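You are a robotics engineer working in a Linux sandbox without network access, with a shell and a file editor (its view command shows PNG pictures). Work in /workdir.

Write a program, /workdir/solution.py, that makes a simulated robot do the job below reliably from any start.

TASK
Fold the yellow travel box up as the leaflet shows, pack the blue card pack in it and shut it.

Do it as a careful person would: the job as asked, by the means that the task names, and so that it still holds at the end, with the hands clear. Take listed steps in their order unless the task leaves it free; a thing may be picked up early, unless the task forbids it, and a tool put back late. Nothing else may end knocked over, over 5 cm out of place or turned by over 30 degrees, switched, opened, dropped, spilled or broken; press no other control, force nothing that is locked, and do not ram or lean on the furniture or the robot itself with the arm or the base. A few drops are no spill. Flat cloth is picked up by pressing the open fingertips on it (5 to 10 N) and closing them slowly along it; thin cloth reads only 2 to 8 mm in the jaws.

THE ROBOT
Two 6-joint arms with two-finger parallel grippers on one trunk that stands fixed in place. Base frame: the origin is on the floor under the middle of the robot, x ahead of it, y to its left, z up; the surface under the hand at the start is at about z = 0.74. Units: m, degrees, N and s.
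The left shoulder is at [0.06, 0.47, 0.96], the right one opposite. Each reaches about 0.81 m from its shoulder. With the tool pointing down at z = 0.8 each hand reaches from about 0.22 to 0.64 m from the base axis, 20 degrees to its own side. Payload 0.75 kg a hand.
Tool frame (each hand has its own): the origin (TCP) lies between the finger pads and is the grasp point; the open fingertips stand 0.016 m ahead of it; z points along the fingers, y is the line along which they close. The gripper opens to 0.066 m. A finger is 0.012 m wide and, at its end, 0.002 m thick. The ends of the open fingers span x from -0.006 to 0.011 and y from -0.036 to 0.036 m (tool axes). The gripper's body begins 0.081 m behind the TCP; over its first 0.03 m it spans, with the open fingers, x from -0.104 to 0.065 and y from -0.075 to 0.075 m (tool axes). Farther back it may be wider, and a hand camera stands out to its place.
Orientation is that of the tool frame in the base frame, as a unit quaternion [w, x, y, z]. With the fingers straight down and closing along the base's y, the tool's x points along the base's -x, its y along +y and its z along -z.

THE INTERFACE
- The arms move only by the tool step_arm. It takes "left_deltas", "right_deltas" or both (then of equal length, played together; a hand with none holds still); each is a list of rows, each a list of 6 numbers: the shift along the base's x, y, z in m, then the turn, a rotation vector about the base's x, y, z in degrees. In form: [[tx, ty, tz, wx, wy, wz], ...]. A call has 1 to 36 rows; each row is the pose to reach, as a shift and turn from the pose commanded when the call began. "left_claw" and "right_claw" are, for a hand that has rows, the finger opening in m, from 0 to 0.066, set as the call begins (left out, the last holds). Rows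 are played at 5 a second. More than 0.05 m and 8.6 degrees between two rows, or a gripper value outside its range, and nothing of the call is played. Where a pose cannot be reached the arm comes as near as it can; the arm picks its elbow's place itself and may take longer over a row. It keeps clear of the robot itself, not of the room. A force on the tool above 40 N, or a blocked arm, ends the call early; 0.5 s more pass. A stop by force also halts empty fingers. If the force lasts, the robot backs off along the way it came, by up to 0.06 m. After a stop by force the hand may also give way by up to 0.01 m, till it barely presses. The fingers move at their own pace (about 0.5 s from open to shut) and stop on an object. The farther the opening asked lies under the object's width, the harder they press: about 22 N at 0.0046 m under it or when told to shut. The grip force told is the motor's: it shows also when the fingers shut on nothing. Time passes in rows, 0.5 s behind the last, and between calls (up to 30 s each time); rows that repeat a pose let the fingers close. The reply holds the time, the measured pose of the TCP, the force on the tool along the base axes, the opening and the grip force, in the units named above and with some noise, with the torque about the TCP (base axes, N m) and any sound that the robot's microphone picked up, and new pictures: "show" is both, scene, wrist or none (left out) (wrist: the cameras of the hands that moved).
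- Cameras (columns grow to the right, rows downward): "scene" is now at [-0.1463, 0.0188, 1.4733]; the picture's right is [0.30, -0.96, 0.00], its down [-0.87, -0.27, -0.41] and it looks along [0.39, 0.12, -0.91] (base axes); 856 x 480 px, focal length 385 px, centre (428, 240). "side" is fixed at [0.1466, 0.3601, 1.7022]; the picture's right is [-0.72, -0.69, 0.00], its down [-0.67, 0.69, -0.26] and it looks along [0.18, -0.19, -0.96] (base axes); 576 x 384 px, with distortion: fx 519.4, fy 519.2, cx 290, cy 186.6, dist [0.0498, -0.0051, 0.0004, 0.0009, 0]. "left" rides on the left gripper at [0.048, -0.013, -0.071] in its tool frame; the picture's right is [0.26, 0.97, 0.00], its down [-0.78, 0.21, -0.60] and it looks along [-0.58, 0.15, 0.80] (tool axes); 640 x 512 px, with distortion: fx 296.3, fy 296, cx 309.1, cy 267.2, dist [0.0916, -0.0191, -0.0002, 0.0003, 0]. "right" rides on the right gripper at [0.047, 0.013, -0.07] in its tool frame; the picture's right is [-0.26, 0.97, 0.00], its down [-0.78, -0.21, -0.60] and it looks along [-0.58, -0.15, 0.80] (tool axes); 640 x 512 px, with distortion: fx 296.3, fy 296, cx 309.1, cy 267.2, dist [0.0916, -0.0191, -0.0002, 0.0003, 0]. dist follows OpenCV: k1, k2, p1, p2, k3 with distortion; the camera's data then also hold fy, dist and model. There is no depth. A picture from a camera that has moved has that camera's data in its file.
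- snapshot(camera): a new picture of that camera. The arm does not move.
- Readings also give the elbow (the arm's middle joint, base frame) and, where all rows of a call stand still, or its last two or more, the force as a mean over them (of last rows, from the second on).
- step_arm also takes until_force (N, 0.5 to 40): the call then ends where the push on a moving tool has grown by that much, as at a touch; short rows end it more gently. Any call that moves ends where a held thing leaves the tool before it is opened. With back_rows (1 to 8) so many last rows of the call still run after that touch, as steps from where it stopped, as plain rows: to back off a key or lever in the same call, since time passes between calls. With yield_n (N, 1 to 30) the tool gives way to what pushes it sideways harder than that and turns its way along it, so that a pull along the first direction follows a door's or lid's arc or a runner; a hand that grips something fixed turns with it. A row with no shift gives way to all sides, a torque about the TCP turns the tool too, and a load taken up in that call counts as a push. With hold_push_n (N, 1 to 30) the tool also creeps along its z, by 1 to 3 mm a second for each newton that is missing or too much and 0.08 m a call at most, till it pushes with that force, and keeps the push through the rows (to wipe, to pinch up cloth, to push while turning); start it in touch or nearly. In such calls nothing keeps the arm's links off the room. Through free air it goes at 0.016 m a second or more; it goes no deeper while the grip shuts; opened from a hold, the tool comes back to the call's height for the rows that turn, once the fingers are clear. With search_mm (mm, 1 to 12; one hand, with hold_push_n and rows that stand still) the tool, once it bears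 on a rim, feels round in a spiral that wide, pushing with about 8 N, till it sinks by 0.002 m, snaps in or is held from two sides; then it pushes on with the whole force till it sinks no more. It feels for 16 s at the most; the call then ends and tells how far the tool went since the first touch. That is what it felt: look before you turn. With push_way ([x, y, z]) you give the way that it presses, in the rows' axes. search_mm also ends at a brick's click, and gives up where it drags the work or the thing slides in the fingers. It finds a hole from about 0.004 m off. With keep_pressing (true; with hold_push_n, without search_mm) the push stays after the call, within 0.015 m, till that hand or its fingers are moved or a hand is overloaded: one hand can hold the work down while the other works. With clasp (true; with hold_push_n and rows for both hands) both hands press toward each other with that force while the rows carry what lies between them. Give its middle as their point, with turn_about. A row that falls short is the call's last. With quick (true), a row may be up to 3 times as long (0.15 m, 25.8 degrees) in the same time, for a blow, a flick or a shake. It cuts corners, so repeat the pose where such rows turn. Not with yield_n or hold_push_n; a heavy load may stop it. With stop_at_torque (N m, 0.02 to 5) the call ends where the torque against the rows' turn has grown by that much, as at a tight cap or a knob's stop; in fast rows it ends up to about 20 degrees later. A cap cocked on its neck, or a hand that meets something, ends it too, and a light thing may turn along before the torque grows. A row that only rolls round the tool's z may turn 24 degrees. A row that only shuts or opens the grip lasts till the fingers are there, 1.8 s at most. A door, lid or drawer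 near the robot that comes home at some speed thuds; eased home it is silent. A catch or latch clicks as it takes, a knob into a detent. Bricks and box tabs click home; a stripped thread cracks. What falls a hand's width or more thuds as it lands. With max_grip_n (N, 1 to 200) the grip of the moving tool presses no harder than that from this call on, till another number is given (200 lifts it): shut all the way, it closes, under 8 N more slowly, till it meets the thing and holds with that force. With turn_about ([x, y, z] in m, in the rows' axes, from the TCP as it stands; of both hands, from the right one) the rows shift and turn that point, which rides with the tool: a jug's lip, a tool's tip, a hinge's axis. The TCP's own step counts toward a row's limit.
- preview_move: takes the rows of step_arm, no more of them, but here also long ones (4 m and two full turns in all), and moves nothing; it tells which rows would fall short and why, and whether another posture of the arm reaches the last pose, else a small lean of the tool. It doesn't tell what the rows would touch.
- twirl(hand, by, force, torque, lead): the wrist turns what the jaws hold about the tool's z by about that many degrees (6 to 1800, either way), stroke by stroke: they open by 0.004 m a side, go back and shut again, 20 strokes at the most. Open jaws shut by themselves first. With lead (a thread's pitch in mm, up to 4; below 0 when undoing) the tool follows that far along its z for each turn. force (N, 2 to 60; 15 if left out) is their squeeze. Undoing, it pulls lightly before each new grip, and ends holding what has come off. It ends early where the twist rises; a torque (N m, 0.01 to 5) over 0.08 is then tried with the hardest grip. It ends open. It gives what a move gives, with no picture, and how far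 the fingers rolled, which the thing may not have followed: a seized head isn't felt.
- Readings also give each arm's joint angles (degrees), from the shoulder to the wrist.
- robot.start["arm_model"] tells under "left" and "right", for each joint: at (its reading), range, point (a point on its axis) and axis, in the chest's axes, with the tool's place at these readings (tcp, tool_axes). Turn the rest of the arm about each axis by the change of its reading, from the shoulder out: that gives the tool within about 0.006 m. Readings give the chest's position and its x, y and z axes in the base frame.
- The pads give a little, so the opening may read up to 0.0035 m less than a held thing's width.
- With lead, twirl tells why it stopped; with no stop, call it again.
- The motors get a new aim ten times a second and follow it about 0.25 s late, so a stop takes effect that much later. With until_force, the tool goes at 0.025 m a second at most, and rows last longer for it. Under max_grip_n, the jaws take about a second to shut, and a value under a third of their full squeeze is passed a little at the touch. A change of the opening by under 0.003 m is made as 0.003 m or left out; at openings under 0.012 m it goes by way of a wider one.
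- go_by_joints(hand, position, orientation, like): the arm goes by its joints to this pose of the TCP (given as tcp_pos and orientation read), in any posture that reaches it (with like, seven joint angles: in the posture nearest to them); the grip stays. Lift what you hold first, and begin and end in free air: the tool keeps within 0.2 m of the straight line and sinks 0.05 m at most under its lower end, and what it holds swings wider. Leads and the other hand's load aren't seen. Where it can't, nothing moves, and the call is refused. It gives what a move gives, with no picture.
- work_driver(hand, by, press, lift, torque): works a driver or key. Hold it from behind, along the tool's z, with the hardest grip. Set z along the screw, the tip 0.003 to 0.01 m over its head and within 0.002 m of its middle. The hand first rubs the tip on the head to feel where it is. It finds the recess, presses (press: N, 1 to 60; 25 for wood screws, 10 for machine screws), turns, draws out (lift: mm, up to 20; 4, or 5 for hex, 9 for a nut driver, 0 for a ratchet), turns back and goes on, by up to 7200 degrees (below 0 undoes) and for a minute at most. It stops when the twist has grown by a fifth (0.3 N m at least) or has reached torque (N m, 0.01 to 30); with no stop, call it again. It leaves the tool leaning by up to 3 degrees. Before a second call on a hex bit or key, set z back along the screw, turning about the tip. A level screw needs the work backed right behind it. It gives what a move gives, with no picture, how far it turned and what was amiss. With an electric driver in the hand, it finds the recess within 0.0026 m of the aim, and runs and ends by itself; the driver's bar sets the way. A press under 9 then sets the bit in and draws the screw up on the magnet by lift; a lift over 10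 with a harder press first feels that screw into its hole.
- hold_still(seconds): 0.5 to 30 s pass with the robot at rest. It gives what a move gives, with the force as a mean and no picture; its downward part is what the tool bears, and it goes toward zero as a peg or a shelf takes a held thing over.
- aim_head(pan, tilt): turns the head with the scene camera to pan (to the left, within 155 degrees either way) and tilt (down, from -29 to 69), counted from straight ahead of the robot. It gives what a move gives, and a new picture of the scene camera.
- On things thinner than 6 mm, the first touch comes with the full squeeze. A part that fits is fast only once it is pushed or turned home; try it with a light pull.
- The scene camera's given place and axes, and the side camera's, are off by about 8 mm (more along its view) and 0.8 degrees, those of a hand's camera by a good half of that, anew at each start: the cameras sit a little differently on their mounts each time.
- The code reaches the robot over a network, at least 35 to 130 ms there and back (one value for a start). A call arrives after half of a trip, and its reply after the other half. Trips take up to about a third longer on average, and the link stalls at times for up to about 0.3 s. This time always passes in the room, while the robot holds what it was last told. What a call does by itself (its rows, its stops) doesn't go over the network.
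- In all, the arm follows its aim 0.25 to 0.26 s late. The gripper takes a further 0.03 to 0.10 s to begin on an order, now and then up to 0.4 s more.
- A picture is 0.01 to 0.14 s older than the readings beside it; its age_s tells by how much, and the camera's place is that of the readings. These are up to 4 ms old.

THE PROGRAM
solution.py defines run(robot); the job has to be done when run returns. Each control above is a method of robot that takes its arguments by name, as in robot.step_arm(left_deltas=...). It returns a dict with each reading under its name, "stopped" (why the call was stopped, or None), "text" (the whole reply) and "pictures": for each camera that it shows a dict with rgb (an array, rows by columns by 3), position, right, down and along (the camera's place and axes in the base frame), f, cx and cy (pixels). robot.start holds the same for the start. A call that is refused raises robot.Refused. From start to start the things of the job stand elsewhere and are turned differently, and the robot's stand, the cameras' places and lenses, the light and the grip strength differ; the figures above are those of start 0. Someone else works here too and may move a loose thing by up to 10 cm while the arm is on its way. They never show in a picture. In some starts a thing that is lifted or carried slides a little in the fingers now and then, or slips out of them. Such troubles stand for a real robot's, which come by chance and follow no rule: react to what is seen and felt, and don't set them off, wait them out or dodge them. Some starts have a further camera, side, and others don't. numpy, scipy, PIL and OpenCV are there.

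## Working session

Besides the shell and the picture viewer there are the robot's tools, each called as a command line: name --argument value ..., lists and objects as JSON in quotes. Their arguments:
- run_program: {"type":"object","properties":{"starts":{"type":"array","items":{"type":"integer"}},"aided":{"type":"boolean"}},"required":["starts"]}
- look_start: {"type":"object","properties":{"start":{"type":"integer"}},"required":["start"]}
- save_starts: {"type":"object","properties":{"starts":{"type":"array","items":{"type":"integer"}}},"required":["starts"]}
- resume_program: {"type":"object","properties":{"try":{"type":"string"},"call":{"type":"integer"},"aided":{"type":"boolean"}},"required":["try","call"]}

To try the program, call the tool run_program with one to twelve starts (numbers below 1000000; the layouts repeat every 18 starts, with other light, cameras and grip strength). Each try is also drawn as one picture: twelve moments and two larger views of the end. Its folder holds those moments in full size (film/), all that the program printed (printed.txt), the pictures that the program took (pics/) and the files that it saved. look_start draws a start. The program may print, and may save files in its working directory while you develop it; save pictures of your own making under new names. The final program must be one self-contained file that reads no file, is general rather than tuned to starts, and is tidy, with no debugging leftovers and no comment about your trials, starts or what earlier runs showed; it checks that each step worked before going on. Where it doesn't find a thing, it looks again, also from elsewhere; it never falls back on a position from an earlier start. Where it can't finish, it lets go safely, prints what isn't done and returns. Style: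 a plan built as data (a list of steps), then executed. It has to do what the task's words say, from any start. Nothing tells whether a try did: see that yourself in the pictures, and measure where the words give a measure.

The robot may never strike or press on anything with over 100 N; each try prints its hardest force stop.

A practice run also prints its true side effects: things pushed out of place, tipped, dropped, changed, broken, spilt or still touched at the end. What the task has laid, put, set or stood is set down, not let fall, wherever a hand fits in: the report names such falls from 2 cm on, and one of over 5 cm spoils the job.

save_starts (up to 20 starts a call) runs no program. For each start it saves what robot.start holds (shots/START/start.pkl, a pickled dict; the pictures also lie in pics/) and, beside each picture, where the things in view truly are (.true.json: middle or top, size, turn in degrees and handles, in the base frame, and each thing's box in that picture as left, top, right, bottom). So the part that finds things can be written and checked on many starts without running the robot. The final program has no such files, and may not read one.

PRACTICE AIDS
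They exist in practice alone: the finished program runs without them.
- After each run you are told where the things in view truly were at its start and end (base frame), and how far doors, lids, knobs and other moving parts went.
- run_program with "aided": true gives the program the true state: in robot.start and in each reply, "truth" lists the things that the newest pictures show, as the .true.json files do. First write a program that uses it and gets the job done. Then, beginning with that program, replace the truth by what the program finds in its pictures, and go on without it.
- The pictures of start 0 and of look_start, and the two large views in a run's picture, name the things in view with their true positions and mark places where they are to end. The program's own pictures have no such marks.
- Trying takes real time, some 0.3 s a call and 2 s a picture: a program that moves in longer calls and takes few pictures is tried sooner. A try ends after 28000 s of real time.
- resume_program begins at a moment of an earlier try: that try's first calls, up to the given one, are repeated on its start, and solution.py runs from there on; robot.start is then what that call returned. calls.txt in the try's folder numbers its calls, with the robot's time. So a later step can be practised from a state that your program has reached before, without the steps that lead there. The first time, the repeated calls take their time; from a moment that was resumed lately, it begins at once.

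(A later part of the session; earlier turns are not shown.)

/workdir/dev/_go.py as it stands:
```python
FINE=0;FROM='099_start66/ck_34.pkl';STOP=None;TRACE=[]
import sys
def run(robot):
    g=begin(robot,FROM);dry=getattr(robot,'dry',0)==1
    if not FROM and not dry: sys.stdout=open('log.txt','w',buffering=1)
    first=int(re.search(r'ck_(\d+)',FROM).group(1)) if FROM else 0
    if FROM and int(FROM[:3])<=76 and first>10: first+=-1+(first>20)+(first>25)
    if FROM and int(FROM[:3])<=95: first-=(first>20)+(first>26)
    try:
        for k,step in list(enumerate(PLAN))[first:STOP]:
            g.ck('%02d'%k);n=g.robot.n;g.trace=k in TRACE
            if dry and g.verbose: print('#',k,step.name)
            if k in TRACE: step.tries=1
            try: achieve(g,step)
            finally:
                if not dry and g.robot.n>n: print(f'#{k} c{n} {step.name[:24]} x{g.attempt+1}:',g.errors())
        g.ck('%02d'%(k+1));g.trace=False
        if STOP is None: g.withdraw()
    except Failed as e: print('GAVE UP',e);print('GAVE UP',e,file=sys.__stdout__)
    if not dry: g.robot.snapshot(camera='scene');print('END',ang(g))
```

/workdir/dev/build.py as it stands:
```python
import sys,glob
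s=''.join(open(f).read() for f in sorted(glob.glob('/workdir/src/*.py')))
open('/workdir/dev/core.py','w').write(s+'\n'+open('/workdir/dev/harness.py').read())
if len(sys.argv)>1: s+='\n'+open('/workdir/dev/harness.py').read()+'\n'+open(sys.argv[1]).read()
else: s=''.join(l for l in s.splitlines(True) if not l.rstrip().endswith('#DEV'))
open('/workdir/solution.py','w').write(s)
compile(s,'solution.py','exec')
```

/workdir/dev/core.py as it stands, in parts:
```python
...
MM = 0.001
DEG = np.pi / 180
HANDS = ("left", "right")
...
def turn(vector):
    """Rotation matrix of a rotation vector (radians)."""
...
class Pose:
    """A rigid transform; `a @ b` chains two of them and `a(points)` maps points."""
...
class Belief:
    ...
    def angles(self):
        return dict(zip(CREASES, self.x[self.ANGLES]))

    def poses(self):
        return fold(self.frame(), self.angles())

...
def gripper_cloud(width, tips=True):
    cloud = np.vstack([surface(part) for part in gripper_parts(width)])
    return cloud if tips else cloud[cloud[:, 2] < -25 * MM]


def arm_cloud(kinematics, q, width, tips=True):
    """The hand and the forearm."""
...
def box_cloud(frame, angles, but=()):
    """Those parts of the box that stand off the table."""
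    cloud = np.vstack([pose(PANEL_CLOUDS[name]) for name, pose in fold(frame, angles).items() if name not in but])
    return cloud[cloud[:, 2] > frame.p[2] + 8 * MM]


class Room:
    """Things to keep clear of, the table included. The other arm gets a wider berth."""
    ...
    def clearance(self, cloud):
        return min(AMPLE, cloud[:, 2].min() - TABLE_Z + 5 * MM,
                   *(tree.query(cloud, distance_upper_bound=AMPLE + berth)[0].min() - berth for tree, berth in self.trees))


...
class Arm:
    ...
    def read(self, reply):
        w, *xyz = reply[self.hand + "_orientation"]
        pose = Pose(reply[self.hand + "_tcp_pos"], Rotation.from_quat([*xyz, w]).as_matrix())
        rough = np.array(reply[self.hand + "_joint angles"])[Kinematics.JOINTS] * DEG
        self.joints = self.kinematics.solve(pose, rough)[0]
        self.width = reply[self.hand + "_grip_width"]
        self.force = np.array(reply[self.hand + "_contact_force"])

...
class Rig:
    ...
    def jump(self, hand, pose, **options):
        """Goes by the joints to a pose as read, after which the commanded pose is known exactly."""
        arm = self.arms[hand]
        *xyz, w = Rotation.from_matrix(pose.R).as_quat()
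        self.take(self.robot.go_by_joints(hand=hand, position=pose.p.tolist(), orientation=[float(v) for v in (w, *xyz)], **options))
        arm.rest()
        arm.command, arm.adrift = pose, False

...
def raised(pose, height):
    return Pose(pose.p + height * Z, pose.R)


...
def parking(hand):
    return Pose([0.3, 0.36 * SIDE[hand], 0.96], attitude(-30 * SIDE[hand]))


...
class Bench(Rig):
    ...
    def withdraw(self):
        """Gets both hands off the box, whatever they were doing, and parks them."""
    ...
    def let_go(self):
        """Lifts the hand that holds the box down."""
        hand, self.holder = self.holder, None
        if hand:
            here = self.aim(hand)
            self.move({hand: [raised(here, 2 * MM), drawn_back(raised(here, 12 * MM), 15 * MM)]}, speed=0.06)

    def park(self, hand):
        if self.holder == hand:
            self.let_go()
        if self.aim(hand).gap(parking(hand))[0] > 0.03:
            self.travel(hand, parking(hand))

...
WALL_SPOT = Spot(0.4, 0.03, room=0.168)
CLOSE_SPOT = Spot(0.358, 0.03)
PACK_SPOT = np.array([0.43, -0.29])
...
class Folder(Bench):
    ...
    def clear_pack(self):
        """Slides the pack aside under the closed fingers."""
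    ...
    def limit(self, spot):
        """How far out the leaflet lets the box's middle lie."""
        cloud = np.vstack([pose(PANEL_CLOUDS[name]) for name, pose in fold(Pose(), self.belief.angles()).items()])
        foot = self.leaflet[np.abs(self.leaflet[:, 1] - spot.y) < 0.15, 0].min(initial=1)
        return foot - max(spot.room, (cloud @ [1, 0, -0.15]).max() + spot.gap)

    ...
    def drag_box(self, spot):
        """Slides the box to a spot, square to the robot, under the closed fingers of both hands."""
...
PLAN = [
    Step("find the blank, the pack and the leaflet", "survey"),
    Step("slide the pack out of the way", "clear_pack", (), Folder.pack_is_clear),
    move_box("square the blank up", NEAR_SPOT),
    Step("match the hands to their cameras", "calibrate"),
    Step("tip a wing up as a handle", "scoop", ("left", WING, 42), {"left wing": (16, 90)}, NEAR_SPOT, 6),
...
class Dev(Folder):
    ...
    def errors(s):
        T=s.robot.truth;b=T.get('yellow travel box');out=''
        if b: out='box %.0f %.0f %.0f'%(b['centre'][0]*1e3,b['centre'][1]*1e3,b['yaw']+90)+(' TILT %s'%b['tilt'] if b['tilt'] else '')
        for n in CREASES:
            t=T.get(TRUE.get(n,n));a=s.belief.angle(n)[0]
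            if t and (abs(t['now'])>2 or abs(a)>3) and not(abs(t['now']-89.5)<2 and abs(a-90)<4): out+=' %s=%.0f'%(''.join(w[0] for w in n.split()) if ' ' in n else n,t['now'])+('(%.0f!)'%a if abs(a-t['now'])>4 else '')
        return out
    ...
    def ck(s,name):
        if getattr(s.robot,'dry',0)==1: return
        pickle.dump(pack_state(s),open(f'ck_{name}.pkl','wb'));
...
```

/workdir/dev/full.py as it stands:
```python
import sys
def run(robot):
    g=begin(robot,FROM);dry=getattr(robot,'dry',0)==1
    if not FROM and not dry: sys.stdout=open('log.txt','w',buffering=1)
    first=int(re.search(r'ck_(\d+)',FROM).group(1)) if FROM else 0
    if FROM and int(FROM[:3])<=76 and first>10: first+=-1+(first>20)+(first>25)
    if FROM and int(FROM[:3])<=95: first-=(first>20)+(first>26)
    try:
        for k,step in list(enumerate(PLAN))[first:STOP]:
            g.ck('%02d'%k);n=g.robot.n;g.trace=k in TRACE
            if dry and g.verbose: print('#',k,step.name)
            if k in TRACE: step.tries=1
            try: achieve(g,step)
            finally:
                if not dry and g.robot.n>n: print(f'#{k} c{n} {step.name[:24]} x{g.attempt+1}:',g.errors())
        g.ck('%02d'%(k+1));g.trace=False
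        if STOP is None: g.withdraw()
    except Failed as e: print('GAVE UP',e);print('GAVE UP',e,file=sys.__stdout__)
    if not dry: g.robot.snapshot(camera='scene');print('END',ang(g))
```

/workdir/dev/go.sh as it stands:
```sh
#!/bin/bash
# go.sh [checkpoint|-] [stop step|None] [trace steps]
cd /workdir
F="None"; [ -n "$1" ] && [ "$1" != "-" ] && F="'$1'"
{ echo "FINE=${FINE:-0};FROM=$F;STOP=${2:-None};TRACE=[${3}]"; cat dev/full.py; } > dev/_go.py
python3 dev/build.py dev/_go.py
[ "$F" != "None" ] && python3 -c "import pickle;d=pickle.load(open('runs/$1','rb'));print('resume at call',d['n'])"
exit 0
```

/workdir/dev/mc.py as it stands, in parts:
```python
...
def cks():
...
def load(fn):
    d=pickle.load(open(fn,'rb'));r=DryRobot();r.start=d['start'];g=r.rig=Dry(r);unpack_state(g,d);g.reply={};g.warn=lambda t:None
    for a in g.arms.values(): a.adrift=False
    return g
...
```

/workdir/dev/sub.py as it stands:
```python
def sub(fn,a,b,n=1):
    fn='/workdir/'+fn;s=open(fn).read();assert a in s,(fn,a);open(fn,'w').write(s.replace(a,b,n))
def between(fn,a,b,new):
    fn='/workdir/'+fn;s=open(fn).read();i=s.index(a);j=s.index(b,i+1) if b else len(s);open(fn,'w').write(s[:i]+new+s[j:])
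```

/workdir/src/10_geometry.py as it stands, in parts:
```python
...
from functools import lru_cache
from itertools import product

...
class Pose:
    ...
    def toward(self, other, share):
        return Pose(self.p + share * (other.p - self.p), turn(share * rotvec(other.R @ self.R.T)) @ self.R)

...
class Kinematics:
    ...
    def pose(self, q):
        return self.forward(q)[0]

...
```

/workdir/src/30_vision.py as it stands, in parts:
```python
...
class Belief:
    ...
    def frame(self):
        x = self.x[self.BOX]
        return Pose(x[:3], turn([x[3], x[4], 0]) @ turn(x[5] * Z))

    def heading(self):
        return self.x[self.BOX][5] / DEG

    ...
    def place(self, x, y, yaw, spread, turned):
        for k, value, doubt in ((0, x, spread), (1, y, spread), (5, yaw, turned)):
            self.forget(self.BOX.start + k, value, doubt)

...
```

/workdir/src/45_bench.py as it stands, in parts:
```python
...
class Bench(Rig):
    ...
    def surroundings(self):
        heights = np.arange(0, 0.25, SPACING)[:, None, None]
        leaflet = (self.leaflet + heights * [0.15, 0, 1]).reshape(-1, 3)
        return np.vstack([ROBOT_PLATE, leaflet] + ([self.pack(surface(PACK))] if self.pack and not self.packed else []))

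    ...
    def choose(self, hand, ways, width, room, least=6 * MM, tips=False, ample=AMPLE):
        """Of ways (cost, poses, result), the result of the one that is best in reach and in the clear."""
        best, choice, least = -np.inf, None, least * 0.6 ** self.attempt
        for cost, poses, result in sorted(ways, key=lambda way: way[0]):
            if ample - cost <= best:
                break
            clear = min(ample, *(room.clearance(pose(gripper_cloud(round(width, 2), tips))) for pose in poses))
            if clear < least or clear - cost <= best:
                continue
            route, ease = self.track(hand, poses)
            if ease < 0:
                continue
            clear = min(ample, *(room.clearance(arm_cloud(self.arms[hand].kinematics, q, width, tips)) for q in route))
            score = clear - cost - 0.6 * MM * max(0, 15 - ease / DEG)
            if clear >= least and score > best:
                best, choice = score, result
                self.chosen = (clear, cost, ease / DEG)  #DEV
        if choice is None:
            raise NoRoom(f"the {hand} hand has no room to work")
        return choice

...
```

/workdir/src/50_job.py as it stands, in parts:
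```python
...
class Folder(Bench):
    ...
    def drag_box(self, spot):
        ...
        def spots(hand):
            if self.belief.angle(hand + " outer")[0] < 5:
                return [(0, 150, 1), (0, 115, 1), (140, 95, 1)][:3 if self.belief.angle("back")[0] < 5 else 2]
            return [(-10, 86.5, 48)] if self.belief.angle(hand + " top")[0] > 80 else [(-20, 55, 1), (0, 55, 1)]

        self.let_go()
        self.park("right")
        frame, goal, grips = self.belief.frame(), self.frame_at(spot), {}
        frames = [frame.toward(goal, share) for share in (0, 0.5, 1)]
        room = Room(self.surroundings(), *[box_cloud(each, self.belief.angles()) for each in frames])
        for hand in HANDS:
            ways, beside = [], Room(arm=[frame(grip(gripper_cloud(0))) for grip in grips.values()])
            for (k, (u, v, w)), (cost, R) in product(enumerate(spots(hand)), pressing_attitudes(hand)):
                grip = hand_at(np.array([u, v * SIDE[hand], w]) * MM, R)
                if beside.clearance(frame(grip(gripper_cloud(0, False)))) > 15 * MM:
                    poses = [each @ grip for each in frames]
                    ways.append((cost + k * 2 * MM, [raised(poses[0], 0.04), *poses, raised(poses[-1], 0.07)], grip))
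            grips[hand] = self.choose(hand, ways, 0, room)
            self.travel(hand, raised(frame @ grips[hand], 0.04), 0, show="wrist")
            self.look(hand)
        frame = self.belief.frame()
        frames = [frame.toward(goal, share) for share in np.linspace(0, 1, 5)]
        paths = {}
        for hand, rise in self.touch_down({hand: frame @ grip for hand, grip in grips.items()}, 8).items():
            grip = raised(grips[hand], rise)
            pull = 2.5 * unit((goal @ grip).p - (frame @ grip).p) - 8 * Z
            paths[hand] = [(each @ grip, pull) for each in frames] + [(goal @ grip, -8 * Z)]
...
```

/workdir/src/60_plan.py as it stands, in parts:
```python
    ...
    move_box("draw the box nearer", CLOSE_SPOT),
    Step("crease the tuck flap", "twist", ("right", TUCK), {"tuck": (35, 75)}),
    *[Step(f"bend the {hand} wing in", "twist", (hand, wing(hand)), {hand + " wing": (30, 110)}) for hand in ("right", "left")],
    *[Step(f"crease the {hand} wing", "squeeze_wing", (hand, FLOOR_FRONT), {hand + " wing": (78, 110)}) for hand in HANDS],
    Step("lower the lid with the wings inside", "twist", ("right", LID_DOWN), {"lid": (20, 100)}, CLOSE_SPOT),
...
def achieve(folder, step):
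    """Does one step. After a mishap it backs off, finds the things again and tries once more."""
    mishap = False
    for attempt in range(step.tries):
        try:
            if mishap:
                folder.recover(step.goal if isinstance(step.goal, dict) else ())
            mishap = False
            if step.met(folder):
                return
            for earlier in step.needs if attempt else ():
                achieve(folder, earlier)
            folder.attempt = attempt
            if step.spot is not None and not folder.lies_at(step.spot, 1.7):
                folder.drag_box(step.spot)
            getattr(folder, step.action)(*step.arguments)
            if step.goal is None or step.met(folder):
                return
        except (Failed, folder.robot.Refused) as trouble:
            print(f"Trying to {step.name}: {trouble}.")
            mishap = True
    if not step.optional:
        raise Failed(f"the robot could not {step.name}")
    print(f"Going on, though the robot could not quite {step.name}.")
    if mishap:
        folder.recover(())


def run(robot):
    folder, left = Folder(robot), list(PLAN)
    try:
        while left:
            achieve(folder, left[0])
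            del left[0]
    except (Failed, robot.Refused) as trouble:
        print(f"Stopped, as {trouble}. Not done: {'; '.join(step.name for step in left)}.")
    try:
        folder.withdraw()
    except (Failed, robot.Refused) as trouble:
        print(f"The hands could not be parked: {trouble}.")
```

resume_program --try "099_start66" --call 409 --aided true

```text
start 66: the program ran to its end; ended at 1250 s after 12 calls; force stops 0; side effects: none; picture: runs/100_start66/film.png
truly, at the start (base frame, m): yellow travel box middle [0.367, 0.253, 0.741], turned -84.0 degrees; blue card pack middle [0.419, -0.059, 0.752], turned -88.0 degrees; yellow travel box inside top [0.371, 0.254, 0.742], turned -84.0 degrees; yellow travel box right front ear middle [0.3, 0.134, 0.741], turned to -0.0 degrees (shut 90.0, open 0.0); yellow travel box right inner wall middle [0.383, 0.088, 0.741], turned to 0.0 degrees (shut 90.0, open 0.0); yellow travel box right wall top middle [0.381, 0.114, 0.741], turned to 0.0 degrees (shut 90.0, open 0.0); yellow travel box right outer wall middle [0.378, 0.139, 0.741], turned to 0.0 degrees (shut 90.0, open 0.0); yellow travel box front wall middle [0.288, 0.246, 0.741], turned to 0.0 degrees (shut 90.0, open 0.0); yellow travel box left outer wall middle [0.356, 0.367, 0.741], turned to -0.0 degrees (shut 90.0, open 0.0); yellow travel box left front ear middle [0.279, 0.358, 0.741], turned to -0.0 degrees (shut 90.0, open 0.0); yellow travel box left wall top middle [0.354, 0.393, 0.741], turned to 0.0 degrees (shut 90.0, open 0.0); yellow travel box left inner wall middle [0.351, 0.418, 0.741], turned to 0.0 degrees (shut 90.0, open 0.0); yellow travel box back wall middle [0.446, 0.261, 0.741], turned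 to -0.0 degrees (shut 90.0, open 0.0); yellow travel box left back ear middle [0.434, 0.373, 0.741], turned to 0.0 degrees (shut 90.0, open 0.0); yellow travel box right back ear middle [0.456, 0.149, 0.741], turned to 0.0 degrees (shut 90.0, open 0.0); yellow travel box lid middle [0.524, 0.268, 0.741], turned to -0.0 degrees (shut 90.0, open 0.0)
truly, at the end (base frame, m): yellow travel box middle [0.357, 0.018, 0.741], turned -86.0 degrees; blue card pack middle [0.351, 0.019, 0.754], turned -85.0 degrees; yellow travel box inside top [0.361, 0.018, 0.742], turned -86.0 degrees; yellow travel box left wall top middle [0.351, 0.106, 0.788], turned to 87.5 degrees (shut 90.0, open 0.0); yellow travel box left outer wall middle [0.351, 0.109, 0.765], turned to 89.4 degrees (shut 90.0, open 0.0); yellow travel box left front ear middle [0.319, 0.104, 0.763], turned to 89.5 degrees (shut 90.0, open 0.0); yellow travel box left inner wall middle [0.351, 0.103, 0.765], turned to 91.6 degrees (shut 90.0, open 0.0); yellow travel box left lid wing middle [0.35, 0.1, 0.769], turned to 88.7 degrees (shut 90.0, open 0.0); yellow travel box left back ear middle [0.382, 0.108, 0.763], turned to 89.5 degrees (shut 90.0, open 0.0); yellow travel box right wall top middle [0.363, -0.071, 0.788], turned to 89.8 degrees (shut 90.0, open 0.0); yellow travel box right outer wall middle [0.363, -0.073, 0.765], turned to 89.4 degrees (shut 90.0, open 0.0); yellow travel box right inner wall middle [0.362, -0.068, 0.765], turned to 89.3 degrees (shut 90.0, open 0.0); yellow travel box right lid wing middle [0.361, -0.065, 0.769], turned to 90.2 degrees (shut 90.0, open 0.0); yellow travel box right back ear middle [0.394, -0.069, 0.763], turned to 89.5 degrees (shut 90.0, open 0.0);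 yellow travel box lid middle [0.357, 0.018, 0.786], turned to 91.1 degrees (shut 90.0, open 0.0); yellow travel box front wall middle [0.301, 0.014, 0.764], turned to 89.3 degrees (shut 90.0, open 0.0)
truly, parts that move: yellow travel box right front ear turns from 90 (shut) to 0 (open) degrees: -0 at the start, -27.7 to 154.5 on the way, 89.5 at the end; yellow travel box right inner wall turns from 90 (shut) to 0 (open) degrees: 0 at the start, 0 to 105.4 on the way, 89.3 at the end; yellow travel box right wall top turns from 90 (shut) to 0 (open) degrees: 0 at the start, -0.3 to 102.3 on the way, 89.8 at the end; yellow travel box right outer wall turns from 90 (shut) to 0 (open) degrees: 0 at the start, -0.1 to 90.6 on the way, 89.4 at the end; yellow travel box front wall turns from 90 (shut) to 0 (open) degrees: 0 at the start, 0 to 148.6 on the way, 89.3 at the end; yellow travel box left outer wall turns from 90 (shut) to 0 (open) degrees: -0 at the start, -0.2 to 90.6 on the way, 89.4 at the end; yellow travel box left front ear turns from 90 (shut) to 0 (open) degrees: -0 at the start, -27.7 to 153.1 on the way, 89.5 at the end; yellow travel box left wall top turns from 90 (shut) to 0 (open) degrees: 0 at the start, -0.6 to 101.1 on the way, 87.5 at the end
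   c418 lid: exp 90 got 90 true 91 (calls 3 right lead 2)
#34 c409 press the lid home x1: box 357 18 4 lt=88 li=92 lw=89
END box [0.357, 0.018, 0.741] 4 t0 front=89 lbe=90 lfe=90 li=92 lo=89 lt=88 lw=89 lid=91 rbe=90 ri=89 ro=89 rt=90 rw=90
```

```bash
cd /workdir; for d in runs/08[07]* runs/090* runs/099*; do echo $d $(grep -h " pack " $d/log.txt | grep -v "^#" | sed 's/pack //; s/, 0.75[0-9]//' | tr -s ' ' | cut -c1-60 | tr '\n' '|'); done; tail -8 /tmp/mc/a.txt
```

```text
runs/080_start1
runs/080_start5
runs/080_start9
runs/087_start36
runs/087_start38
runs/087_start39
runs/087_start40
runs/087_start42
runs/087_start43
runs/090_start44 c3 scene False [ 332. -127.] [0.323, -0.13]| c14 right False [ 429. -290.] [0.43, -0.284]| c284 right False [409. 34.] [0.406, 0.038]|
runs/090_start46 c3 scene False [ 423. -202.] [0.419, -0.208]| c14 right False [ 431. -288.] [0.424, -0.292]| c282 right False [405. 51.] [0.406, 0.041]|
runs/090_start47 c3 scene False [ 429. -136.] [0.419, -0.144]| c14 right False [ 431. -286.] [0.424, -0.287]| c292 right False [402. 38.] [0.397, 0.035]|
runs/090_start48 c3 scene False [426. -48.] [0.419, -0.06]| c14 right False [ 429. -285.] [0.428, -0.285]| c297 right False [403. 36.] [0.405, 0.038]|
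runs/090_start50 c3 scene False [ 390. -110.] [0.374, -0.108]| c14 right False [ 431. -290.] [0.417, -0.291]|
runs/090_start51 c3 scene False [ 345. -160.] [0.332, -0.166]| c14 right False [ 428. -289.] [0.428, -0.287]| c316 right False [397. 32.] [0.399, 0.033]|
runs/099_start56 c3 scene False [428. -49.] [0.422, -0.052]| c16 right False [ 429. -288.] [0.431, -0.286]| c275 right False [398. 31.] [0.4, 0.035]|
runs/099_start58 c3 scene False [ 395. -192.] [0.384, -0.179]| c16 right False [ 428. -289.] [0.426, -0.29]| c285 right False [403. 40.] [0.401, 0.037]|
runs/099_start60 c3 scene False [413. -87.] [0.401, -0.103]| c16 right False [ 430. -290.] [0.423, -0.291]| c280 right False [409. 41.] [0.405, 0.039]|
runs/099_start61 c3 scene False [338. -57.] [0.325, -0.046]| c16 right False [ 426. -288.] [0.433, -0.286]| c341 right False [417. 25.] [0.419, 0.024]|
runs/099_start66 c3 scene False [427. -57.] [0.419, -0.059]| c16 right False [ 432. -289.] [0.435, -0.283]| c298 right False [404. 45.] [0.403, 0.049]|
runs/099_start68 c3 scene False [382. -94.] [0.374, -0.108]| c16 right False [ 431. -294.] [0.418, -0.295]| c296 right False [413. 47.] [0.397, 0.043]|
14 fold the right back ear in {0: 24} 27s
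15 set the front wall upright {0: 24} 800s
16 lean the lid back {0: 24} 101s
3 match the hands to their cameras {0: 24} 17s
6 slide the box out {0: 24} 51s
8 slide the box farther out {'met': 20, 0: 4} 4s
   17 23 090_start48/ck_17.pkl 1x the right hand has no clear way ['hold', 'park']
17 raise the right outer wall {0: 23, 1: 1} 86s
grep: runs/080_start1/log.txt: No such file or directory
grep: runs/080_start5/log.txt: No such file or directory
grep: runs/080_start9/log.txt: No such file or directory
grep: runs/087_start36/log.txt: No such file or directory
grep: runs/087_start38/log.txt: No such file or directory
grep: runs/087_start39/log.txt: No such file or directory
grep: runs/087_start40/log.txt: No such file or directory
grep: runs/087_start42/log.txt: No such file or directory
grep: runs/087_start43/log.txt: No such file or directory
```

```bash
cd /workdir; python3 - <<'EOF'
s=open('/workdir/dev/full.py').read()
s=s.replace("def run(robot):","""def inject(g,kind,dx,dy,dyaw=0):
    global PACK_SPOT
    b=g.belief
    if kind=='box':
        old=b.frame();yaw=b.heading()*DEG;g.frame_at=lambda spot:Pose(old.p+[dx,dy,0],turn(dyaw*DEG*Z)@old.R)
        with suppress(Failed): g.drag_box(None)
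        del g.frame_at;g.withdraw();b.place(*old.p[:2],yaw,2*MM,1*DEG)
    else:
        old,spot=g.pack,PACK_SPOT;PACK_SPOT=old.p[:2]+[dx,dy];g.let_go();g.park('left');g.clear_pack();g.withdraw();g.pack,PACK_SPOT=old,spot
    g.robot.snapshot(camera='scene');print('INJECTED',kind,g.errors(),g.robot.truth.get('blue card pack',{}).get('centre'))
def run(robot):""")
s=s.replace("            g.ck('%02d'%k);n=","            if k in INJECT and not dry: inject(g,*INJECT[k])\n            g.ck('%02d'%k);n=")
open('/workdir/dev/full.py','w').write(s)
EOF
sed -i 's/echo "FINE=${FINE:-0};/echo "INJECT=dict(${INJ});FINE=${FINE:-0};/' dev/go.sh; sed -n 136,138p src/30_vision.py; INJ="[(1,('pack',.03,-.07)),(4,('box',-.02,.085,15)),(11,('box',-.06,-.05,-12)),(25,('pack',-.05,.06)),(27,('box',.0,.09,10))]" dev/go.sh - None; head -c 300 dev/_go.py
```

```text
    def heading(self):
        return self.x[self.BOX][5] / DEG

INJECT=dict([(1,('pack',.03,-.07)),(4,('box',-.02,.085,15)),(11,('box',-.06,-.05,-12)),(25,('pack',-.05,.06)),(27,('box',.0,.09,10))]);FINE=0;FROM=None;STOP=None;TRACE=[]
import sys
def inject(g,kind,dx,dy,dyaw=0):
    global PACK_SPOT
    b=g.belief
    if kind=='box':
        old=b.frame();yaw=b.h
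```

run_program --starts '[57]' --aided true

```text
start 57: the program crashed; ended at 121 s after 55 calls; force stops 0; side effects: none; picture: runs/101_start57/film.png
truly, at the start (base frame, m): yellow travel box middle [0.32, 0.227, 0.741], turned -88.0 degrees; blue card pack middle [0.326, -0.077, 0.752], turned -121.0 degrees; yellow travel box inside top [0.324, 0.228, 0.742], turned -88.0 degrees; yellow travel box right inner wall middle [0.326, 0.062, 0.741], turned to 0.0 degrees (shut 90.0, open 0.0); yellow travel box left inner wall middle [0.314, 0.393, 0.741], turned to 0.0 degrees (shut 90.0, open 0.0); yellow travel box left back ear middle [0.394, 0.343, 0.741], turned to 0.0 degrees (shut 90.0, open 0.0); yellow travel box left wall top middle [0.315, 0.368, 0.741], turned to 0.0 degrees (shut 90.0, open 0.0); yellow travel box right wall top middle [0.325, 0.087, 0.741], turned to 0.0 degrees (shut 90.0, open 0.0); yellow travel box left outer wall middle [0.316, 0.342, 0.741], turned to -0.0 degrees (shut 90.0, open 0.0); yellow travel box right outer wall middle [0.324, 0.113, 0.741], turned to 0.0 degrees (shut 90.0, open 0.0); yellow travel box right front ear middle [0.246, 0.112, 0.741], turned to -0.0 degrees (shut 90.0, open 0.0); yellow travel box left lid wing middle [0.477, 0.333, 0.741], turned to 0.0 degrees (shut 90.0, open 0.0); yellow travel box right back ear middle [0.402, 0.118, 0.741], turned to 0.0 degrees (shut 90.0, open 0.0); yellow travel box left front ear middle [0.238, 0.337, 0.741], turned to -0.0 degrees (shut 90.0, open 0.0); yellow travel box back wall middle [0.399, 0.23, 0.741], turned to -0.0 degrees (shut 90.0, open 0.0); yellow travel box lid middle [0.478, 0.233, 0.741], turned to -0.0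 degrees (shut 90.0, open 0.0)
truly, at the end (base frame, m): yellow travel box middle [0.338, 0.066, 0.741], turned -90.0 degrees; blue card pack middle [0.426, -0.288, 0.752], turned -121.0 degrees; yellow travel box inside top [0.342, 0.066, 0.742], turned -90.0 degrees; yellow travel box left wall top middle [0.337, 0.206, 0.741], turned to -0.2 degrees (shut 90.0, open 0.0); yellow travel box left inner wall middle [0.337, 0.231, 0.741], turned to 0.3 degrees (shut 90.0, open 0.0); yellow travel box left outer wall middle [0.337, 0.18, 0.741], turned to -0.0 degrees (shut 90.0, open 0.0); yellow travel box left back ear middle [0.415, 0.179, 0.741], turned to 0.1 degrees (shut 90.0, open 0.0); yellow travel box left front ear middle [0.259, 0.178, 0.741], turned to 0.1 degrees (shut 90.0, open 0.0); yellow travel box left lid wing middle [0.498, 0.166, 0.741], turned to 0.0 degrees (shut 90.0, open 0.0); yellow travel box back wall middle [0.418, 0.066, 0.741], turned to -0.0 degrees (shut 90.0, open 0.0); yellow travel box front wall middle [0.259, 0.065, 0.741], turned to 0.1 degrees (shut 90.0, open 0.0); yellow travel box lid middle [0.496, 0.067, 0.741], turned to 0.0 degrees (shut 90.0, open 0.0); yellow travel box right outer wall middle [0.339, -0.049, 0.741], turned to -0.0 degrees (shut 90.0, open 0.0); yellow travel box right back ear middle [0.417, -0.047, 0.741], turned to 0.1 degrees (shut 90.0, open 0.0); yellow travel box right front ear middle [0.261, -0.047, 0.741], turned to 0.0 degrees (shut 90.0, open 0.0); yellow travel box tuck flap middle [0.571, 0.067, 0.741], turned to -0.0 degrees (shut 90.0, open 0.0)
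truly, parts that move: yellow travel box right inner wall turns from 90 (shut) to 0 (open) degrees: 0 at the start, 0 to 0.4 on the way, 0.2 at the end; yellow travel box left inner wall turns from 90 (shut) to 0 (open) degrees: 0 at the start, 0 to 0.6 on the way, 0.3 at the end; yellow travel box left back ear turns from 90 (shut) to 0 (open) degrees: 0 at the start, 0 to 0.1 on the way, 0.1 at the end; yellow travel box left wall top turns from 90 (shut) to 0 (open) degrees: 0 at the start, -0.2 to 0.7 on the way, -0.2 at the end; yellow travel box right wall top turns from 90 (shut) to 0 (open) degrees: 0 at the start, -0.3 to 0 on the way, -0.2 at the end; yellow travel box left outer wall turns from 90 (shut) to 0 (open) degrees: -0 at the start, -0.1 to -0 on the way, -0 at the end; yellow travel box right outer wall turns from 90 (shut) to 0 (open) degrees: 0 at the start, -0.1 to 0 on the way, -0 at the end; yellow travel box right front ear turns from 90 (shut) to 0 (open) degrees: -0 at the start, -0 to -0 on the way, 0 at the end
Traceback (most recent call last):
  File "solution.py", line 2326, in run
    if k in INJECT and not dry: inject(g,*INJECT[k])
                                ~~~~~~^^^^^^^^^^^^^^
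  File "solution.py", line 2313, in inject
    with suppress(Failed): g.drag_box(None)
                           ~~~~~~~~~~^^^^^^
  File "solution.py", line 1517, in drag_box
    self.look(hand)
    ~~~~~~~~~^^^^^^
  File "solution.py", line 1159, in look
    if not any(self.fit_box(self.picture(each), slid) for each in (camera, "scene")):
           ~~~^^^^^^^^^^^^^^^^^^^^^^^^^^^^^^^^^^^^^^^^^^^^^^^^^^^^^^^^^^^^^^^^^^^^^^
  File "solution.py", line 1159, in <genexpr>
    if not any(self.fit_box(self.picture(each), slid) for each in (camera, "scene")):
                            ~~~~~~~~~~~~^^^^^^
  File "solution.py", line 1139, in picture
    return self.view(camera, self.reply if fresh else None)
           ~~~~~~~~~^^^^^^^^^^^^^^^^^^^^^^^^^^^^^^^^^^^^^^^
  File "solution.py", line 2236, in view
    os.makedirs('views',exist_ok=True);pickle.dump(dict(camera=camera,picture=reply['pictures'][camera],state=pack_state(s),truth=s.robot.truth),open(f'views/{s.robot.n:03d}_{camera}.pkl','wb'))
                                       ~~~~~~~~~~~^^^^^^^^^^^^^^^^^^^^^^^^^^^^^^^^^^^^^^^^^^^^^^^^^^^^^^^^^^^^^^^^^^^^^^^^^^^^^^^^^^^^^^^^^^^^^^^^^^^^^^^^^^^^^^^^^^^^^^^^^^^^^^^^^^^^^^^^^^^^^^^^
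AttributeError: Can't get local object 'inject.<locals>.<lambda>'
```

```bash
cd /workdir; python3 - <<'EOF'
import sys
sys.path.insert(0,'/workdir/dev')
from sub import *
sub('dev/full.py','g.frame_at=lambda spot:','Dev.frame_at=lambda s,spot:')
sub('dev/full.py','del g.frame_at','del Dev.frame_at')
EOF
cat runs/101_start57/log.txt | cut -c1-150; INJ="[(1,('pack',.03,-.07)),(4,('box',-.02,.085,15)),(11,('box',-.06,-.05,-12)),(25,('pack',-.05,.06)),(27,('box',.0,.09,10))]" dev/go.sh - None
```

```text
   c3 pack scene False [329. -59.] [0.326, -0.077, 0.752]
#0 c0 find the blank, the pack x1: box 320 227 2
   c16 pack right False [ 357. -142.] [0.357, -0.146, 0.752]
INJECTED pack box 320 227 2 [0.357, -0.146, 0.752]
   c19 pack right False [ 355. -143.] [0.357, -0.146, 0.752]
   c27 pack right False [ 428. -285.] [0.426, -0.288, 0.752]
#1 c18 slide the pack out of th x1: box 320 227 2
   c30 fit left 52 0.52 
   c38 fit left 48 0.52 
#2 c27 square the blank up x2: box 338 66 0
#3 c44 match the hands to their x1: box 338 66 0
```

run_program --starts '[57]' --aided true

```text
start 57: the program ran to its end; ended at 1486 s after 523 calls; force stops 0; side effects: none; picture: runs/102_start57/film.png
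truly, at the start (base frame, m): yellow travel box middle [0.32, 0.227, 0.741], turned -88.0 degrees; blue card pack middle [0.326, -0.077, 0.752], turned -121.0 degrees; yellow travel box inside top [0.324, 0.228, 0.742], turned -88.0 degrees; yellow travel box right inner wall middle [0.326, 0.062, 0.741], turned to 0.0 degrees (shut 90.0, open 0.0); yellow travel box left inner wall middle [0.314, 0.393, 0.741], turned to 0.0 degrees (shut 90.0, open 0.0); yellow travel box left back ear middle [0.394, 0.343, 0.741], turned to 0.0 degrees (shut 90.0, open 0.0); yellow travel box left wall top middle [0.315, 0.368, 0.741], turned to 0.0 degrees (shut 90.0, open 0.0); yellow travel box right wall top middle [0.325, 0.087, 0.741], turned to 0.0 degrees (shut 90.0, open 0.0); yellow travel box left outer wall middle [0.316, 0.342, 0.741], turned to -0.0 degrees (shut 90.0, open 0.0); yellow travel box right outer wall middle [0.324, 0.113, 0.741], turned to 0.0 degrees (shut 90.0, open 0.0); yellow travel box right front ear middle [0.246, 0.112, 0.741], turned to -0.0 degrees (shut 90.0, open 0.0); yellow travel box left lid wing middle [0.477, 0.333, 0.741], turned to 0.0 degrees (shut 90.0, open 0.0); yellow travel box right back ear middle [0.402, 0.118, 0.741], turned to 0.0 degrees (shut 90.0, open 0.0); yellow travel box left front ear middle [0.238, 0.337, 0.741], turned to -0.0 degrees (shut 90.0, open 0.0); yellow travel box back wall middle [0.399, 0.23, 0.741], turned to -0.0 degrees (shut 90.0, open 0.0); yellow travel box lid middle [0.478, 0.233, 0.741], turned to -0.0 degrees (shut 90.0, open 0.0)
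truly, at the end (base frame, m): yellow travel box middle [0.358, 0.035, 0.741], turned -87.0 degrees; blue card pack middle [0.36, 0.041, 0.754], turned -91.0 degrees; yellow travel box inside top [0.362, 0.035, 0.742], turned -87.0 degrees; yellow travel box left wall top middle [0.354, 0.124, 0.788], turned to 87.6 degrees (shut 90.0, open 0.0); yellow travel box left front ear middle [0.322, 0.122, 0.763], turned to 89.5 degrees (shut 90.0, open 0.0); yellow travel box left outer wall middle [0.354, 0.126, 0.765], turned to 89.4 degrees (shut 90.0, open 0.0); yellow travel box left inner wall middle [0.354, 0.121, 0.765], turned to 91.5 degrees (shut 90.0, open 0.0); yellow travel box left lid wing middle [0.353, 0.117, 0.769], turned to 91.7 degrees (shut 90.0, open 0.0); yellow travel box left back ear middle [0.385, 0.125, 0.763], turned to 89.5 degrees (shut 90.0, open 0.0); yellow travel box right wall top middle [0.362, -0.053, 0.788], turned to 87.6 degrees (shut 90.0, open 0.0); yellow travel box right front ear middle [0.33, -0.055, 0.763], turned to 89.5 degrees (shut 90.0, open 0.0); yellow travel box right outer wall middle [0.362, -0.056, 0.765], turned to 89.4 degrees (shut 90.0, open 0.0); yellow travel box right inner wall middle [0.362, -0.05, 0.765], turned to 91.6 degrees (shut 90.0, open 0.0); yellow travel box right lid wing middle [0.36, -0.047, 0.769], turned to 91.0 degrees (shut 90.0, open 0.0); yellow travel box lid middle [0.359, 0.035, 0.786], turned to 91.3 degrees (shut 90.0, open 0.0); yellow travel box right back ear middle [0.394, -0.052, 0.763], turned to 89.5 degrees (shut 90.0, open 0.0)
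truly, parts that move: yellow travel box right inner wall turns from 90 (shut) to 0 (open) degrees: 0 at the start, 0 to 107.7 on the way, 91.6 at the end; yellow travel box left inner wall turns from 90 (shut) to 0 (open) degrees: 0 at the start, 0 to 105.8 on the way, 91.5 at the end; yellow travel box left back ear turns from 90 (shut) to 0 (open) degrees: 0 at the start, -24.8 to 151.1 on the way, 89.5 at the end; yellow travel box left wall top turns from 90 (shut) to 0 (open) degrees: 0 at the start, -0.5 to 101.3 on the way, 87.6 at the end; yellow travel box right wall top turns from 90 (shut) to 0 (open) degrees: 0 at the start, -0.2 to 101.3 on the way, 87.6 at the end; yellow travel box left outer wall turns from 90 (shut) to 0 (open) degrees: -0 at the start, -0.1 to 90.7 on the way, 89.4 at the end; yellow travel box right outer wall turns from 90 (shut) to 0 (open) degrees: 0 at the start, -0.2 to 90.5 on the way, 89.4 at the end; yellow travel box right front ear turns from 90 (shut) to 0 (open) degrees: -0 at the start, -26.5 to 160.1 on the way, 89.5 at the end
```

```bash
cd /workdir; grep -v "exp .* got" runs/102_start57/log.txt | cut -c1-150 | head -90; tail -n +20 /tmp/mc/a.txt
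```

```text
   c3 pack scene False [329. -59.] [0.326, -0.077, 0.752]
#0 c0 find the blank, the pack x1: box 320 227 2
   c16 pack right False [ 356. -143.] [0.355, -0.146, 0.752]
INJECTED pack box 320 227 2 [0.355, -0.146, 0.752]
   c19 pack right False [ 354. -143.] [0.355, -0.146, 0.752]
   c26 pack right False [ 431. -289.] [0.429, -0.291, 0.752]
#1 c18 slide the pack out of th x1: box 320 227 2
   c29 fit left 55 0.53 
   c37 fit left 45 0.44 
#2 c26 square the blank up x2: box 337 64 0
#3 c42 match the hands to their x1: box 337 64 0
   c53 fit left 57 0.55 
INJECTED box box 323 142 13 [0.429, -0.291, 0.752]
   c63 fit right 0 0.00 
   c67 fit left 9 0.14 LOST
   c68 fit scene 21 0.08 LOST
Trying to tip a wing up as a handle: the box is not where it was.
   c86 fit right 0 0.00 
#4 c62 tip a wing up as a handl x2: box 339 70 1 lw=25
   c104 fit right 0 0.00 
#5 c102 raise the back wall x1: box 339 68 1 back=51 lw=26
#6 c115 slide the box out x1: box 396 36 0 back=47(53!) lw=26
#9 c124 crease the front wall x1: box 398 35 -2 back=46 lfe=-12 rfe=-12
#10 c142 crease the back wall x1: box 401 38 -2 front=76 lid=7 lbe=-11 lw=19(14!) rfe=-12 rbe=-11
INJECTED box box 401 38 -2 lid=7 lfe=-12 lbe=-11 lw=19(14!) rfe=-12 [0.429, -0.291, 0.752]
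#11 c160 fold the left front ear  x1: box 401 37 -2 front=79 lid=6 lfe=92 lbe=-11 lw=19(14!) rfe=-12 rbe=-11
#12 c171 fold the left back ear i x1: box 401 37 -2 front=79 back=85 lid=6 lfe=92 lbe=90(98!) lw=19(15!) rfe=-12 rbe=-11
#13 c178 fold the right front ear x1: box 402 36 -2 front=81(77!) back=85 lid=6 lfe=92 lbe=90(98!) rfe=96 rbe=-11
#14 c190 fold the right back ear  x1: box 402 37 -2 front=81 back=83 lid=6 lfe=92 lbe=90(98!) lw=19 rfe=96 rbe=90(96!)
#15 c199 set the front wall uprig x1: box 407 35 -5 back=83 lfe=92 lbe=90(98!) lw=19(15!) rfe=96 rbe=90(96!)
#16 c211 lean the lid back x1: box 406 35 -4 lid=-9 lfe=92 lbe=90(98!) lw=15 rfe=96 rbe=90(95!)
   c231 fit left 46 0.53 
#17 c226 raise the right outer wa x1: box 406 38 -3 back=87 lid=-9 lfe=92 lbe=90(98!) rfe=96 ro=33
   c267 heard click, click
#18 c247 fold the right inner wal x1: box 406 41 -3 back=87 lid=-8 lfe=92 lbe=90(98!) lw=16 ri=92
   c272 fit left 32 0.51 
#21 c270 lean the lid back x1: box 405 41 -3 lid=-23 lfe=92 lbe=90(98!) ri=92
#22 c283 raise the left outer wal x1: box 404 37 -5 lfe=92 lbe=90(95!) lo=34 lw=16 ri=92
   c323 heard click, click
#23 c303 fold the left inner wall x1: box 404 34 -4 lid=-22 li=92 rt=88 ri=92
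   c335 pack right False [ 380. -236.] [0.381, -0.236, 0.752]
INJECTED pack box 404 34 -4 li=92 lw=16 rt=88 ri=92 [0.381, -0.236, 0.752]
   c340 pack right False [ 382. -240.] [0.381, -0.236, 0.752]
   c346 fit right 14 0.38 
   c349 pack right False [401.  33.] [0.403, 0.035, 0.754]
#25 c337 put the pack in the box x1: box 404 34 -4 lid=-22 li=92 rt=87 ri=92
#26 c349 draw the box nearer x1: box 363 33 -1 lid=-22 li=92 lw=16 rt=88 ri=92
INJECTED box box 364 120 10 lid=-22 li=92 lw=16 rt=88 ri=92 [0.362, 0.12, 0.754]
   c369 fit left 1 0.12 
   c373 fit right 42 0.16 LOST
   c374 fit scene 9 0.05 LOST
Trying to crease the tuck flap: the box is not where it was.
   c379 fit scene 67 0.20 LOST
   c385 fit left 9 0.39 
#27 c368 crease the tuck flap x2: box 362 124 8 lid=-20 li=92 lw=16 ri=92
#28 c395 bend the right wing in x1: box 361 123 8 lid=-21 li=92 lw=16 ri=92 rw=44(50!)
Trying to bend the left wing in: the right hand has no room to work.
   c420 fit right 5 0.38 
#29 c409 bend the left wing in x2: box 362 121 8 lid=-20 tuck=46 li=92 lw=44 rt=87 ri=92 rw=44(49!)
Trying to crease the left wing: the right hand has no room to work.
#30 c431 crease the left wing x2: box 362 116 8 lid=-20 li=92 lw=92 ri=92
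#31 c457 crease the right wing x1: box 361 115 8 lid=-18 li=92 lw=92 ri=92
#32 c473 lower the lid with the w x1: box 363 35 2 lid=32 tuck=42 lw=92 ri=92
#33 c492 tuck the flap in and shu x1: box 358 35 3 lid=91(85!) lw=92 ri=92
#34 c511 press the lid home x1: box 358 35 3 lw=92 ri=92
END box [0.358, 0.035, 0.741] 3 t0 lbe=90 lfe=90 li=92 lo=89 lt=88 lw=92 lid=91 rbe=90 rfe=90 ri=92 ro=89 rt=88 rw=91
17 raise the right outer wall {0: 23, 1: 1} 86s
18 fold the right inner wall over the ears {0: 24} 285s
20 set the front wall upright {'met': 22, 0: 2} 73s
21 lean the lid back {0: 24} 66s
22 raise the left outer wall {0: 24} 83s
   23 0 090_start44/ck_24.pkl 1x the right hand has no room to work ['hold', 'pick_hold']
   23 1 090_start46/ck_24.pkl 1x the right hand has no room to work ['hold', 'pick_hold']
23 fold the left inner wall over the ears {1: 2, 0: 22} 332s
25 put the pack in the box {0: 24} 14s
30 crease the left wing {0: 24} 62s
   31 5 090_start44/ck_33.pkl 1x the right hand has no clear way ['hold', 'park']
31 crease the right wing {0: 23, 1: 1} 60s
   32 10 090_start44/ck_34.pkl 1x the left hand has no clear way ['park', 'travel']
32 lower the lid with the wings inside {0: 23, 1: 1} 29s
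33 tuck the flap in and shut the lid {0: 24} 16s
26 draw the box nearer {0: 24} 39s
```

```bash
cd /workdir; python3 dev/build.py; cat > dev/mc2.py <<'EOF'
"""mc2.py steps count: drags back from big displacements"""
import sys;sys.path.insert(0,'/workdir/dev')
from mc import *
C=cks()
for k in map(int,sys.argv[1].split(',')):
    step=PLAN[k];res=[];t=time.time();spot=step.spot or (WALL_SPOT if k<26 else CLOSE_SPOT)
    for i in range(int(sys.argv[2])):
        rng=np.random.default_rng([1,k,i]);fn=sorted(C[k])[-1-i%len(C[k])];g=load(fn)
        for h in HANDS: g.jump(h,parking(h))
        g.holder=None;b=g.belief;f=b.frame();a=rng.uniform(0,2*np.pi);r=rng.uniform(.025,float(os.environ.get('R',.1)));d=np.array([min(r*np.cos(a),g.limit(spot)+.015-f.p[0]),r*np.sin(a)])
        yaw=rng.normal()*8;b.place(*(f.p[:2]+d),yaw*DEG,.001,.01);out='FATAL'
        for attempt in range(4):
            g.attempt=attempt
            try: g.drag_box(spot);out=attempt;break
            except Failed as e: err=str(e)[4:]
        res.append(out if out!='FATAL' else f'({d[0]*1e3:.0f},{d[1]*1e3:.0f},{yaw:.0f}: {err[:22]})')
    print(k,step.name,*res,'%.0fs'%(time.time()-t),flush=True)
EOF
(timeout 570 python3 dev/mc2.py 5,7,9,10,11,12,13,14 6 > /tmp/a.txt 2>&1 &) ; timeout 570 python3 dev/mc2.py 15,17,18,21,23,25,28,31,33 6; sleep 20; cat /tmp/a.txt
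```

```text
15 set the front wall upright 0 0 0 0 0 2 24s
17 raise the right outer wall 0 0 3 0 0 0 22s
18 fold the right inner wall over the ears 3 3 3 (33,5,4: right hand has no room) 3 2 87s
21 lean the lid back 1 0 0 2 0 0 17s
23 fold the left inner wall over the ears 2 3 3 3 2 3 71s
25 put the pack in the box 0 0 0 0 0 0 8s
28 bend the right wing in 0 0 0 0 3 0 13s
31 crease the right wing 0 0 0 0 0 0 13s
33 tuck the flap in and shut the lid 3 3 3 (23,60,0: right hand has no room) 0 1 39s
5 raise the back wall 0 0 0 0 0 0 4s
7 raise the back wall clear of the leaflet 0 0 0 0 0 0 5s
9 crease the front wall 0 0 0 0 0 0 6s
10 crease the back wall 0 0 0 0 0 0 9s
11 fold the left front ear in 0 0 0 1 3 0 28s
12 fold the left back ear in 0 0 2 0 3 3 36s
13 fold the right front ear in 0 0 0 0 2 0 22s
14 fold the right back ear in 1 0 0 2 0 0 23s
```

```bash
cd /workdir; python3 - <<'EOF'
import sys
sys.path.insert(0,'/workdir/dev')
from sub import *
fn='src/45_bench.py'
sub(fn,'''        """Of ways (cost, poses, result), the result of the one that is best in reach and in the clear."""
        best, choice, least = -np.inf, None, least * 0.6 ** self.attempt
''','''        """Of ways (cost, poses, result), the result of the one that is best in reach and in the clear. Each pose may have its own room."""
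        best, choice, least = -np.inf, None, least * 0.6 ** self.attempt
        rooms = room if isinstance(room, list) else repeat(room)
''')
sub(fn,"(room.clearance(pose(gripper_cloud(round(width, 2), tips))) for pose in poses)","(each.clearance(pose(gripper_cloud(round(width, 2), tips))) for each, pose in zip(rooms, poses))")
sub(fn,"(room.clearance(arm_cloud(self.arms[hand].kinematics, q, width, tips)) for q in route)","(each.clearance(arm_cloud(self.arms[hand].kinematics, q, width, tips)) for each, q in zip(rooms, route))")
sub('src/10_geometry.py','from itertools import product','from itertools import product, repeat')
fn='src/50_job.py'
sub(fn,'''        frames = [frame.toward(goal, share) for share in (0, 0.5, 1)]
        room = Room(self.surroundings(), *[box_cloud(each, self.belief.angles()) for each in frames])
''','''        frames, lifts = [frame.toward(goal, share) for share in (0, 0, 0.5, 1, 1)], (0.04, 0, 0, 0, 0.07)
        rooms = [Room(self.surroundings(), box_cloud(each, self.belief.angles())) for each in frames]
''')
sub(fn,'''                    poses = [each @ grip for each in frames]
                    ways.append((cost + k * 2 * MM, [raised(poses[0], 0.04), *poses, raised(poses[-1], 0.07)], grip))
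            grips[hand] = self.choose(hand, ways, 0, room)
''','''                    ways.append((cost + k * 2 * MM, [raised(each @ grip, lift) for each, lift in zip(frames, lifts)], grip))
            grips[hand] = self.choose(hand, ways, 0, rooms)
''')
fn='src/60_plan.py'
sub(fn,'''                folder.drag_box(step.spot)
''','''                with suppress(NoRoom):
                    folder.drag_box(step.spot)
''')
sub(fn,'{"tuck": (35, 75)}),','{"tuck": (35, 75)}, CLOSE_SPOT),')
sub(fn,'{hand + " wing": (30, 110)})','{hand + " wing": (30, 110)}, CLOSE_SPOT)')
sub(fn,'{hand + " wing": (78, 110)})','{hand + " wing": (78, 110)}, CLOSE_SPOT)')
sub(fn,'except (Failed, folder.robot.Refused) as trouble:','except (Failed, ValueError, folder.robot.Refused) as trouble:')
EOF
python3 dev/build.py; (timeout 570 python3 dev/mc2.py 2,5,7,9,10,11,12,13,14 6 > /tmp/a.txt 2>&1 &) ; timeout 570 python3 dev/mc2.py 15,17,18,21,23,25,28,31,33 6; sleep 20; cat /tmp/a.txt
```

```text
15 set the front wall upright 0 0 0 0 0 0 6s
17 raise the right outer wall 0 0 0 0 0 0 4s
18 fold the right inner wall over the ears 0 0 0 0 0 0 18s
21 lean the lid back 0 0 0 0 0 0 4s
23 fold the left inner wall over the ears 0 0 0 0 0 0 16s
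25 put the pack in the box 0 0 0 0 0 0 3s
28 bend the right wing in 0 0 0 0 0 0 3s
31 crease the right wing 0 0 0 0 0 0 4s
33 tuck the flap in and shut the lid 0 0 0 0 0 0 14s
2 square the blank up 0 0 0 0 0 0 6s
5 raise the back wall 0 0 0 0 0 0 4s
7 raise the back wall clear of the leaflet 0 0 0 0 0 0 3s
9 crease the front wall 0 0 0 0 0 0 3s
10 crease the back wall 0 0 0 0 0 0 3s
11 fold the left front ear in 0 0 0 0 0 0 5s
12 fold the left back ear in 0 0 0 0 0 0 5s
13 fold the right front ear in 0 0 0 0 0 0 6s
14 fold the right back ear in 0 0 0 0 0 0 5s
```

```bash
cd /workdir; python3 - <<'EOF'
import sys
sys.path.insert(0,'/workdir/dev')
from sub import *
fn='src/60_plan.py'
sub(fn,'''    except (Failed, robot.Refused) as trouble:
        print(f"Stopped''','''    except Exception as trouble:
        print(f"Stopped''')
EOF
dev/go.sh - None; timeout 560 python3 -u dev/dry.py dev/_go.py 3 | tail -4; dev/go.sh - None
```

```text
   WARN call 190 hands 11
   WARN call 201 hands 11
   WARN call 340 hands 10
   calls 387 robot time 1039 cpu 139
```

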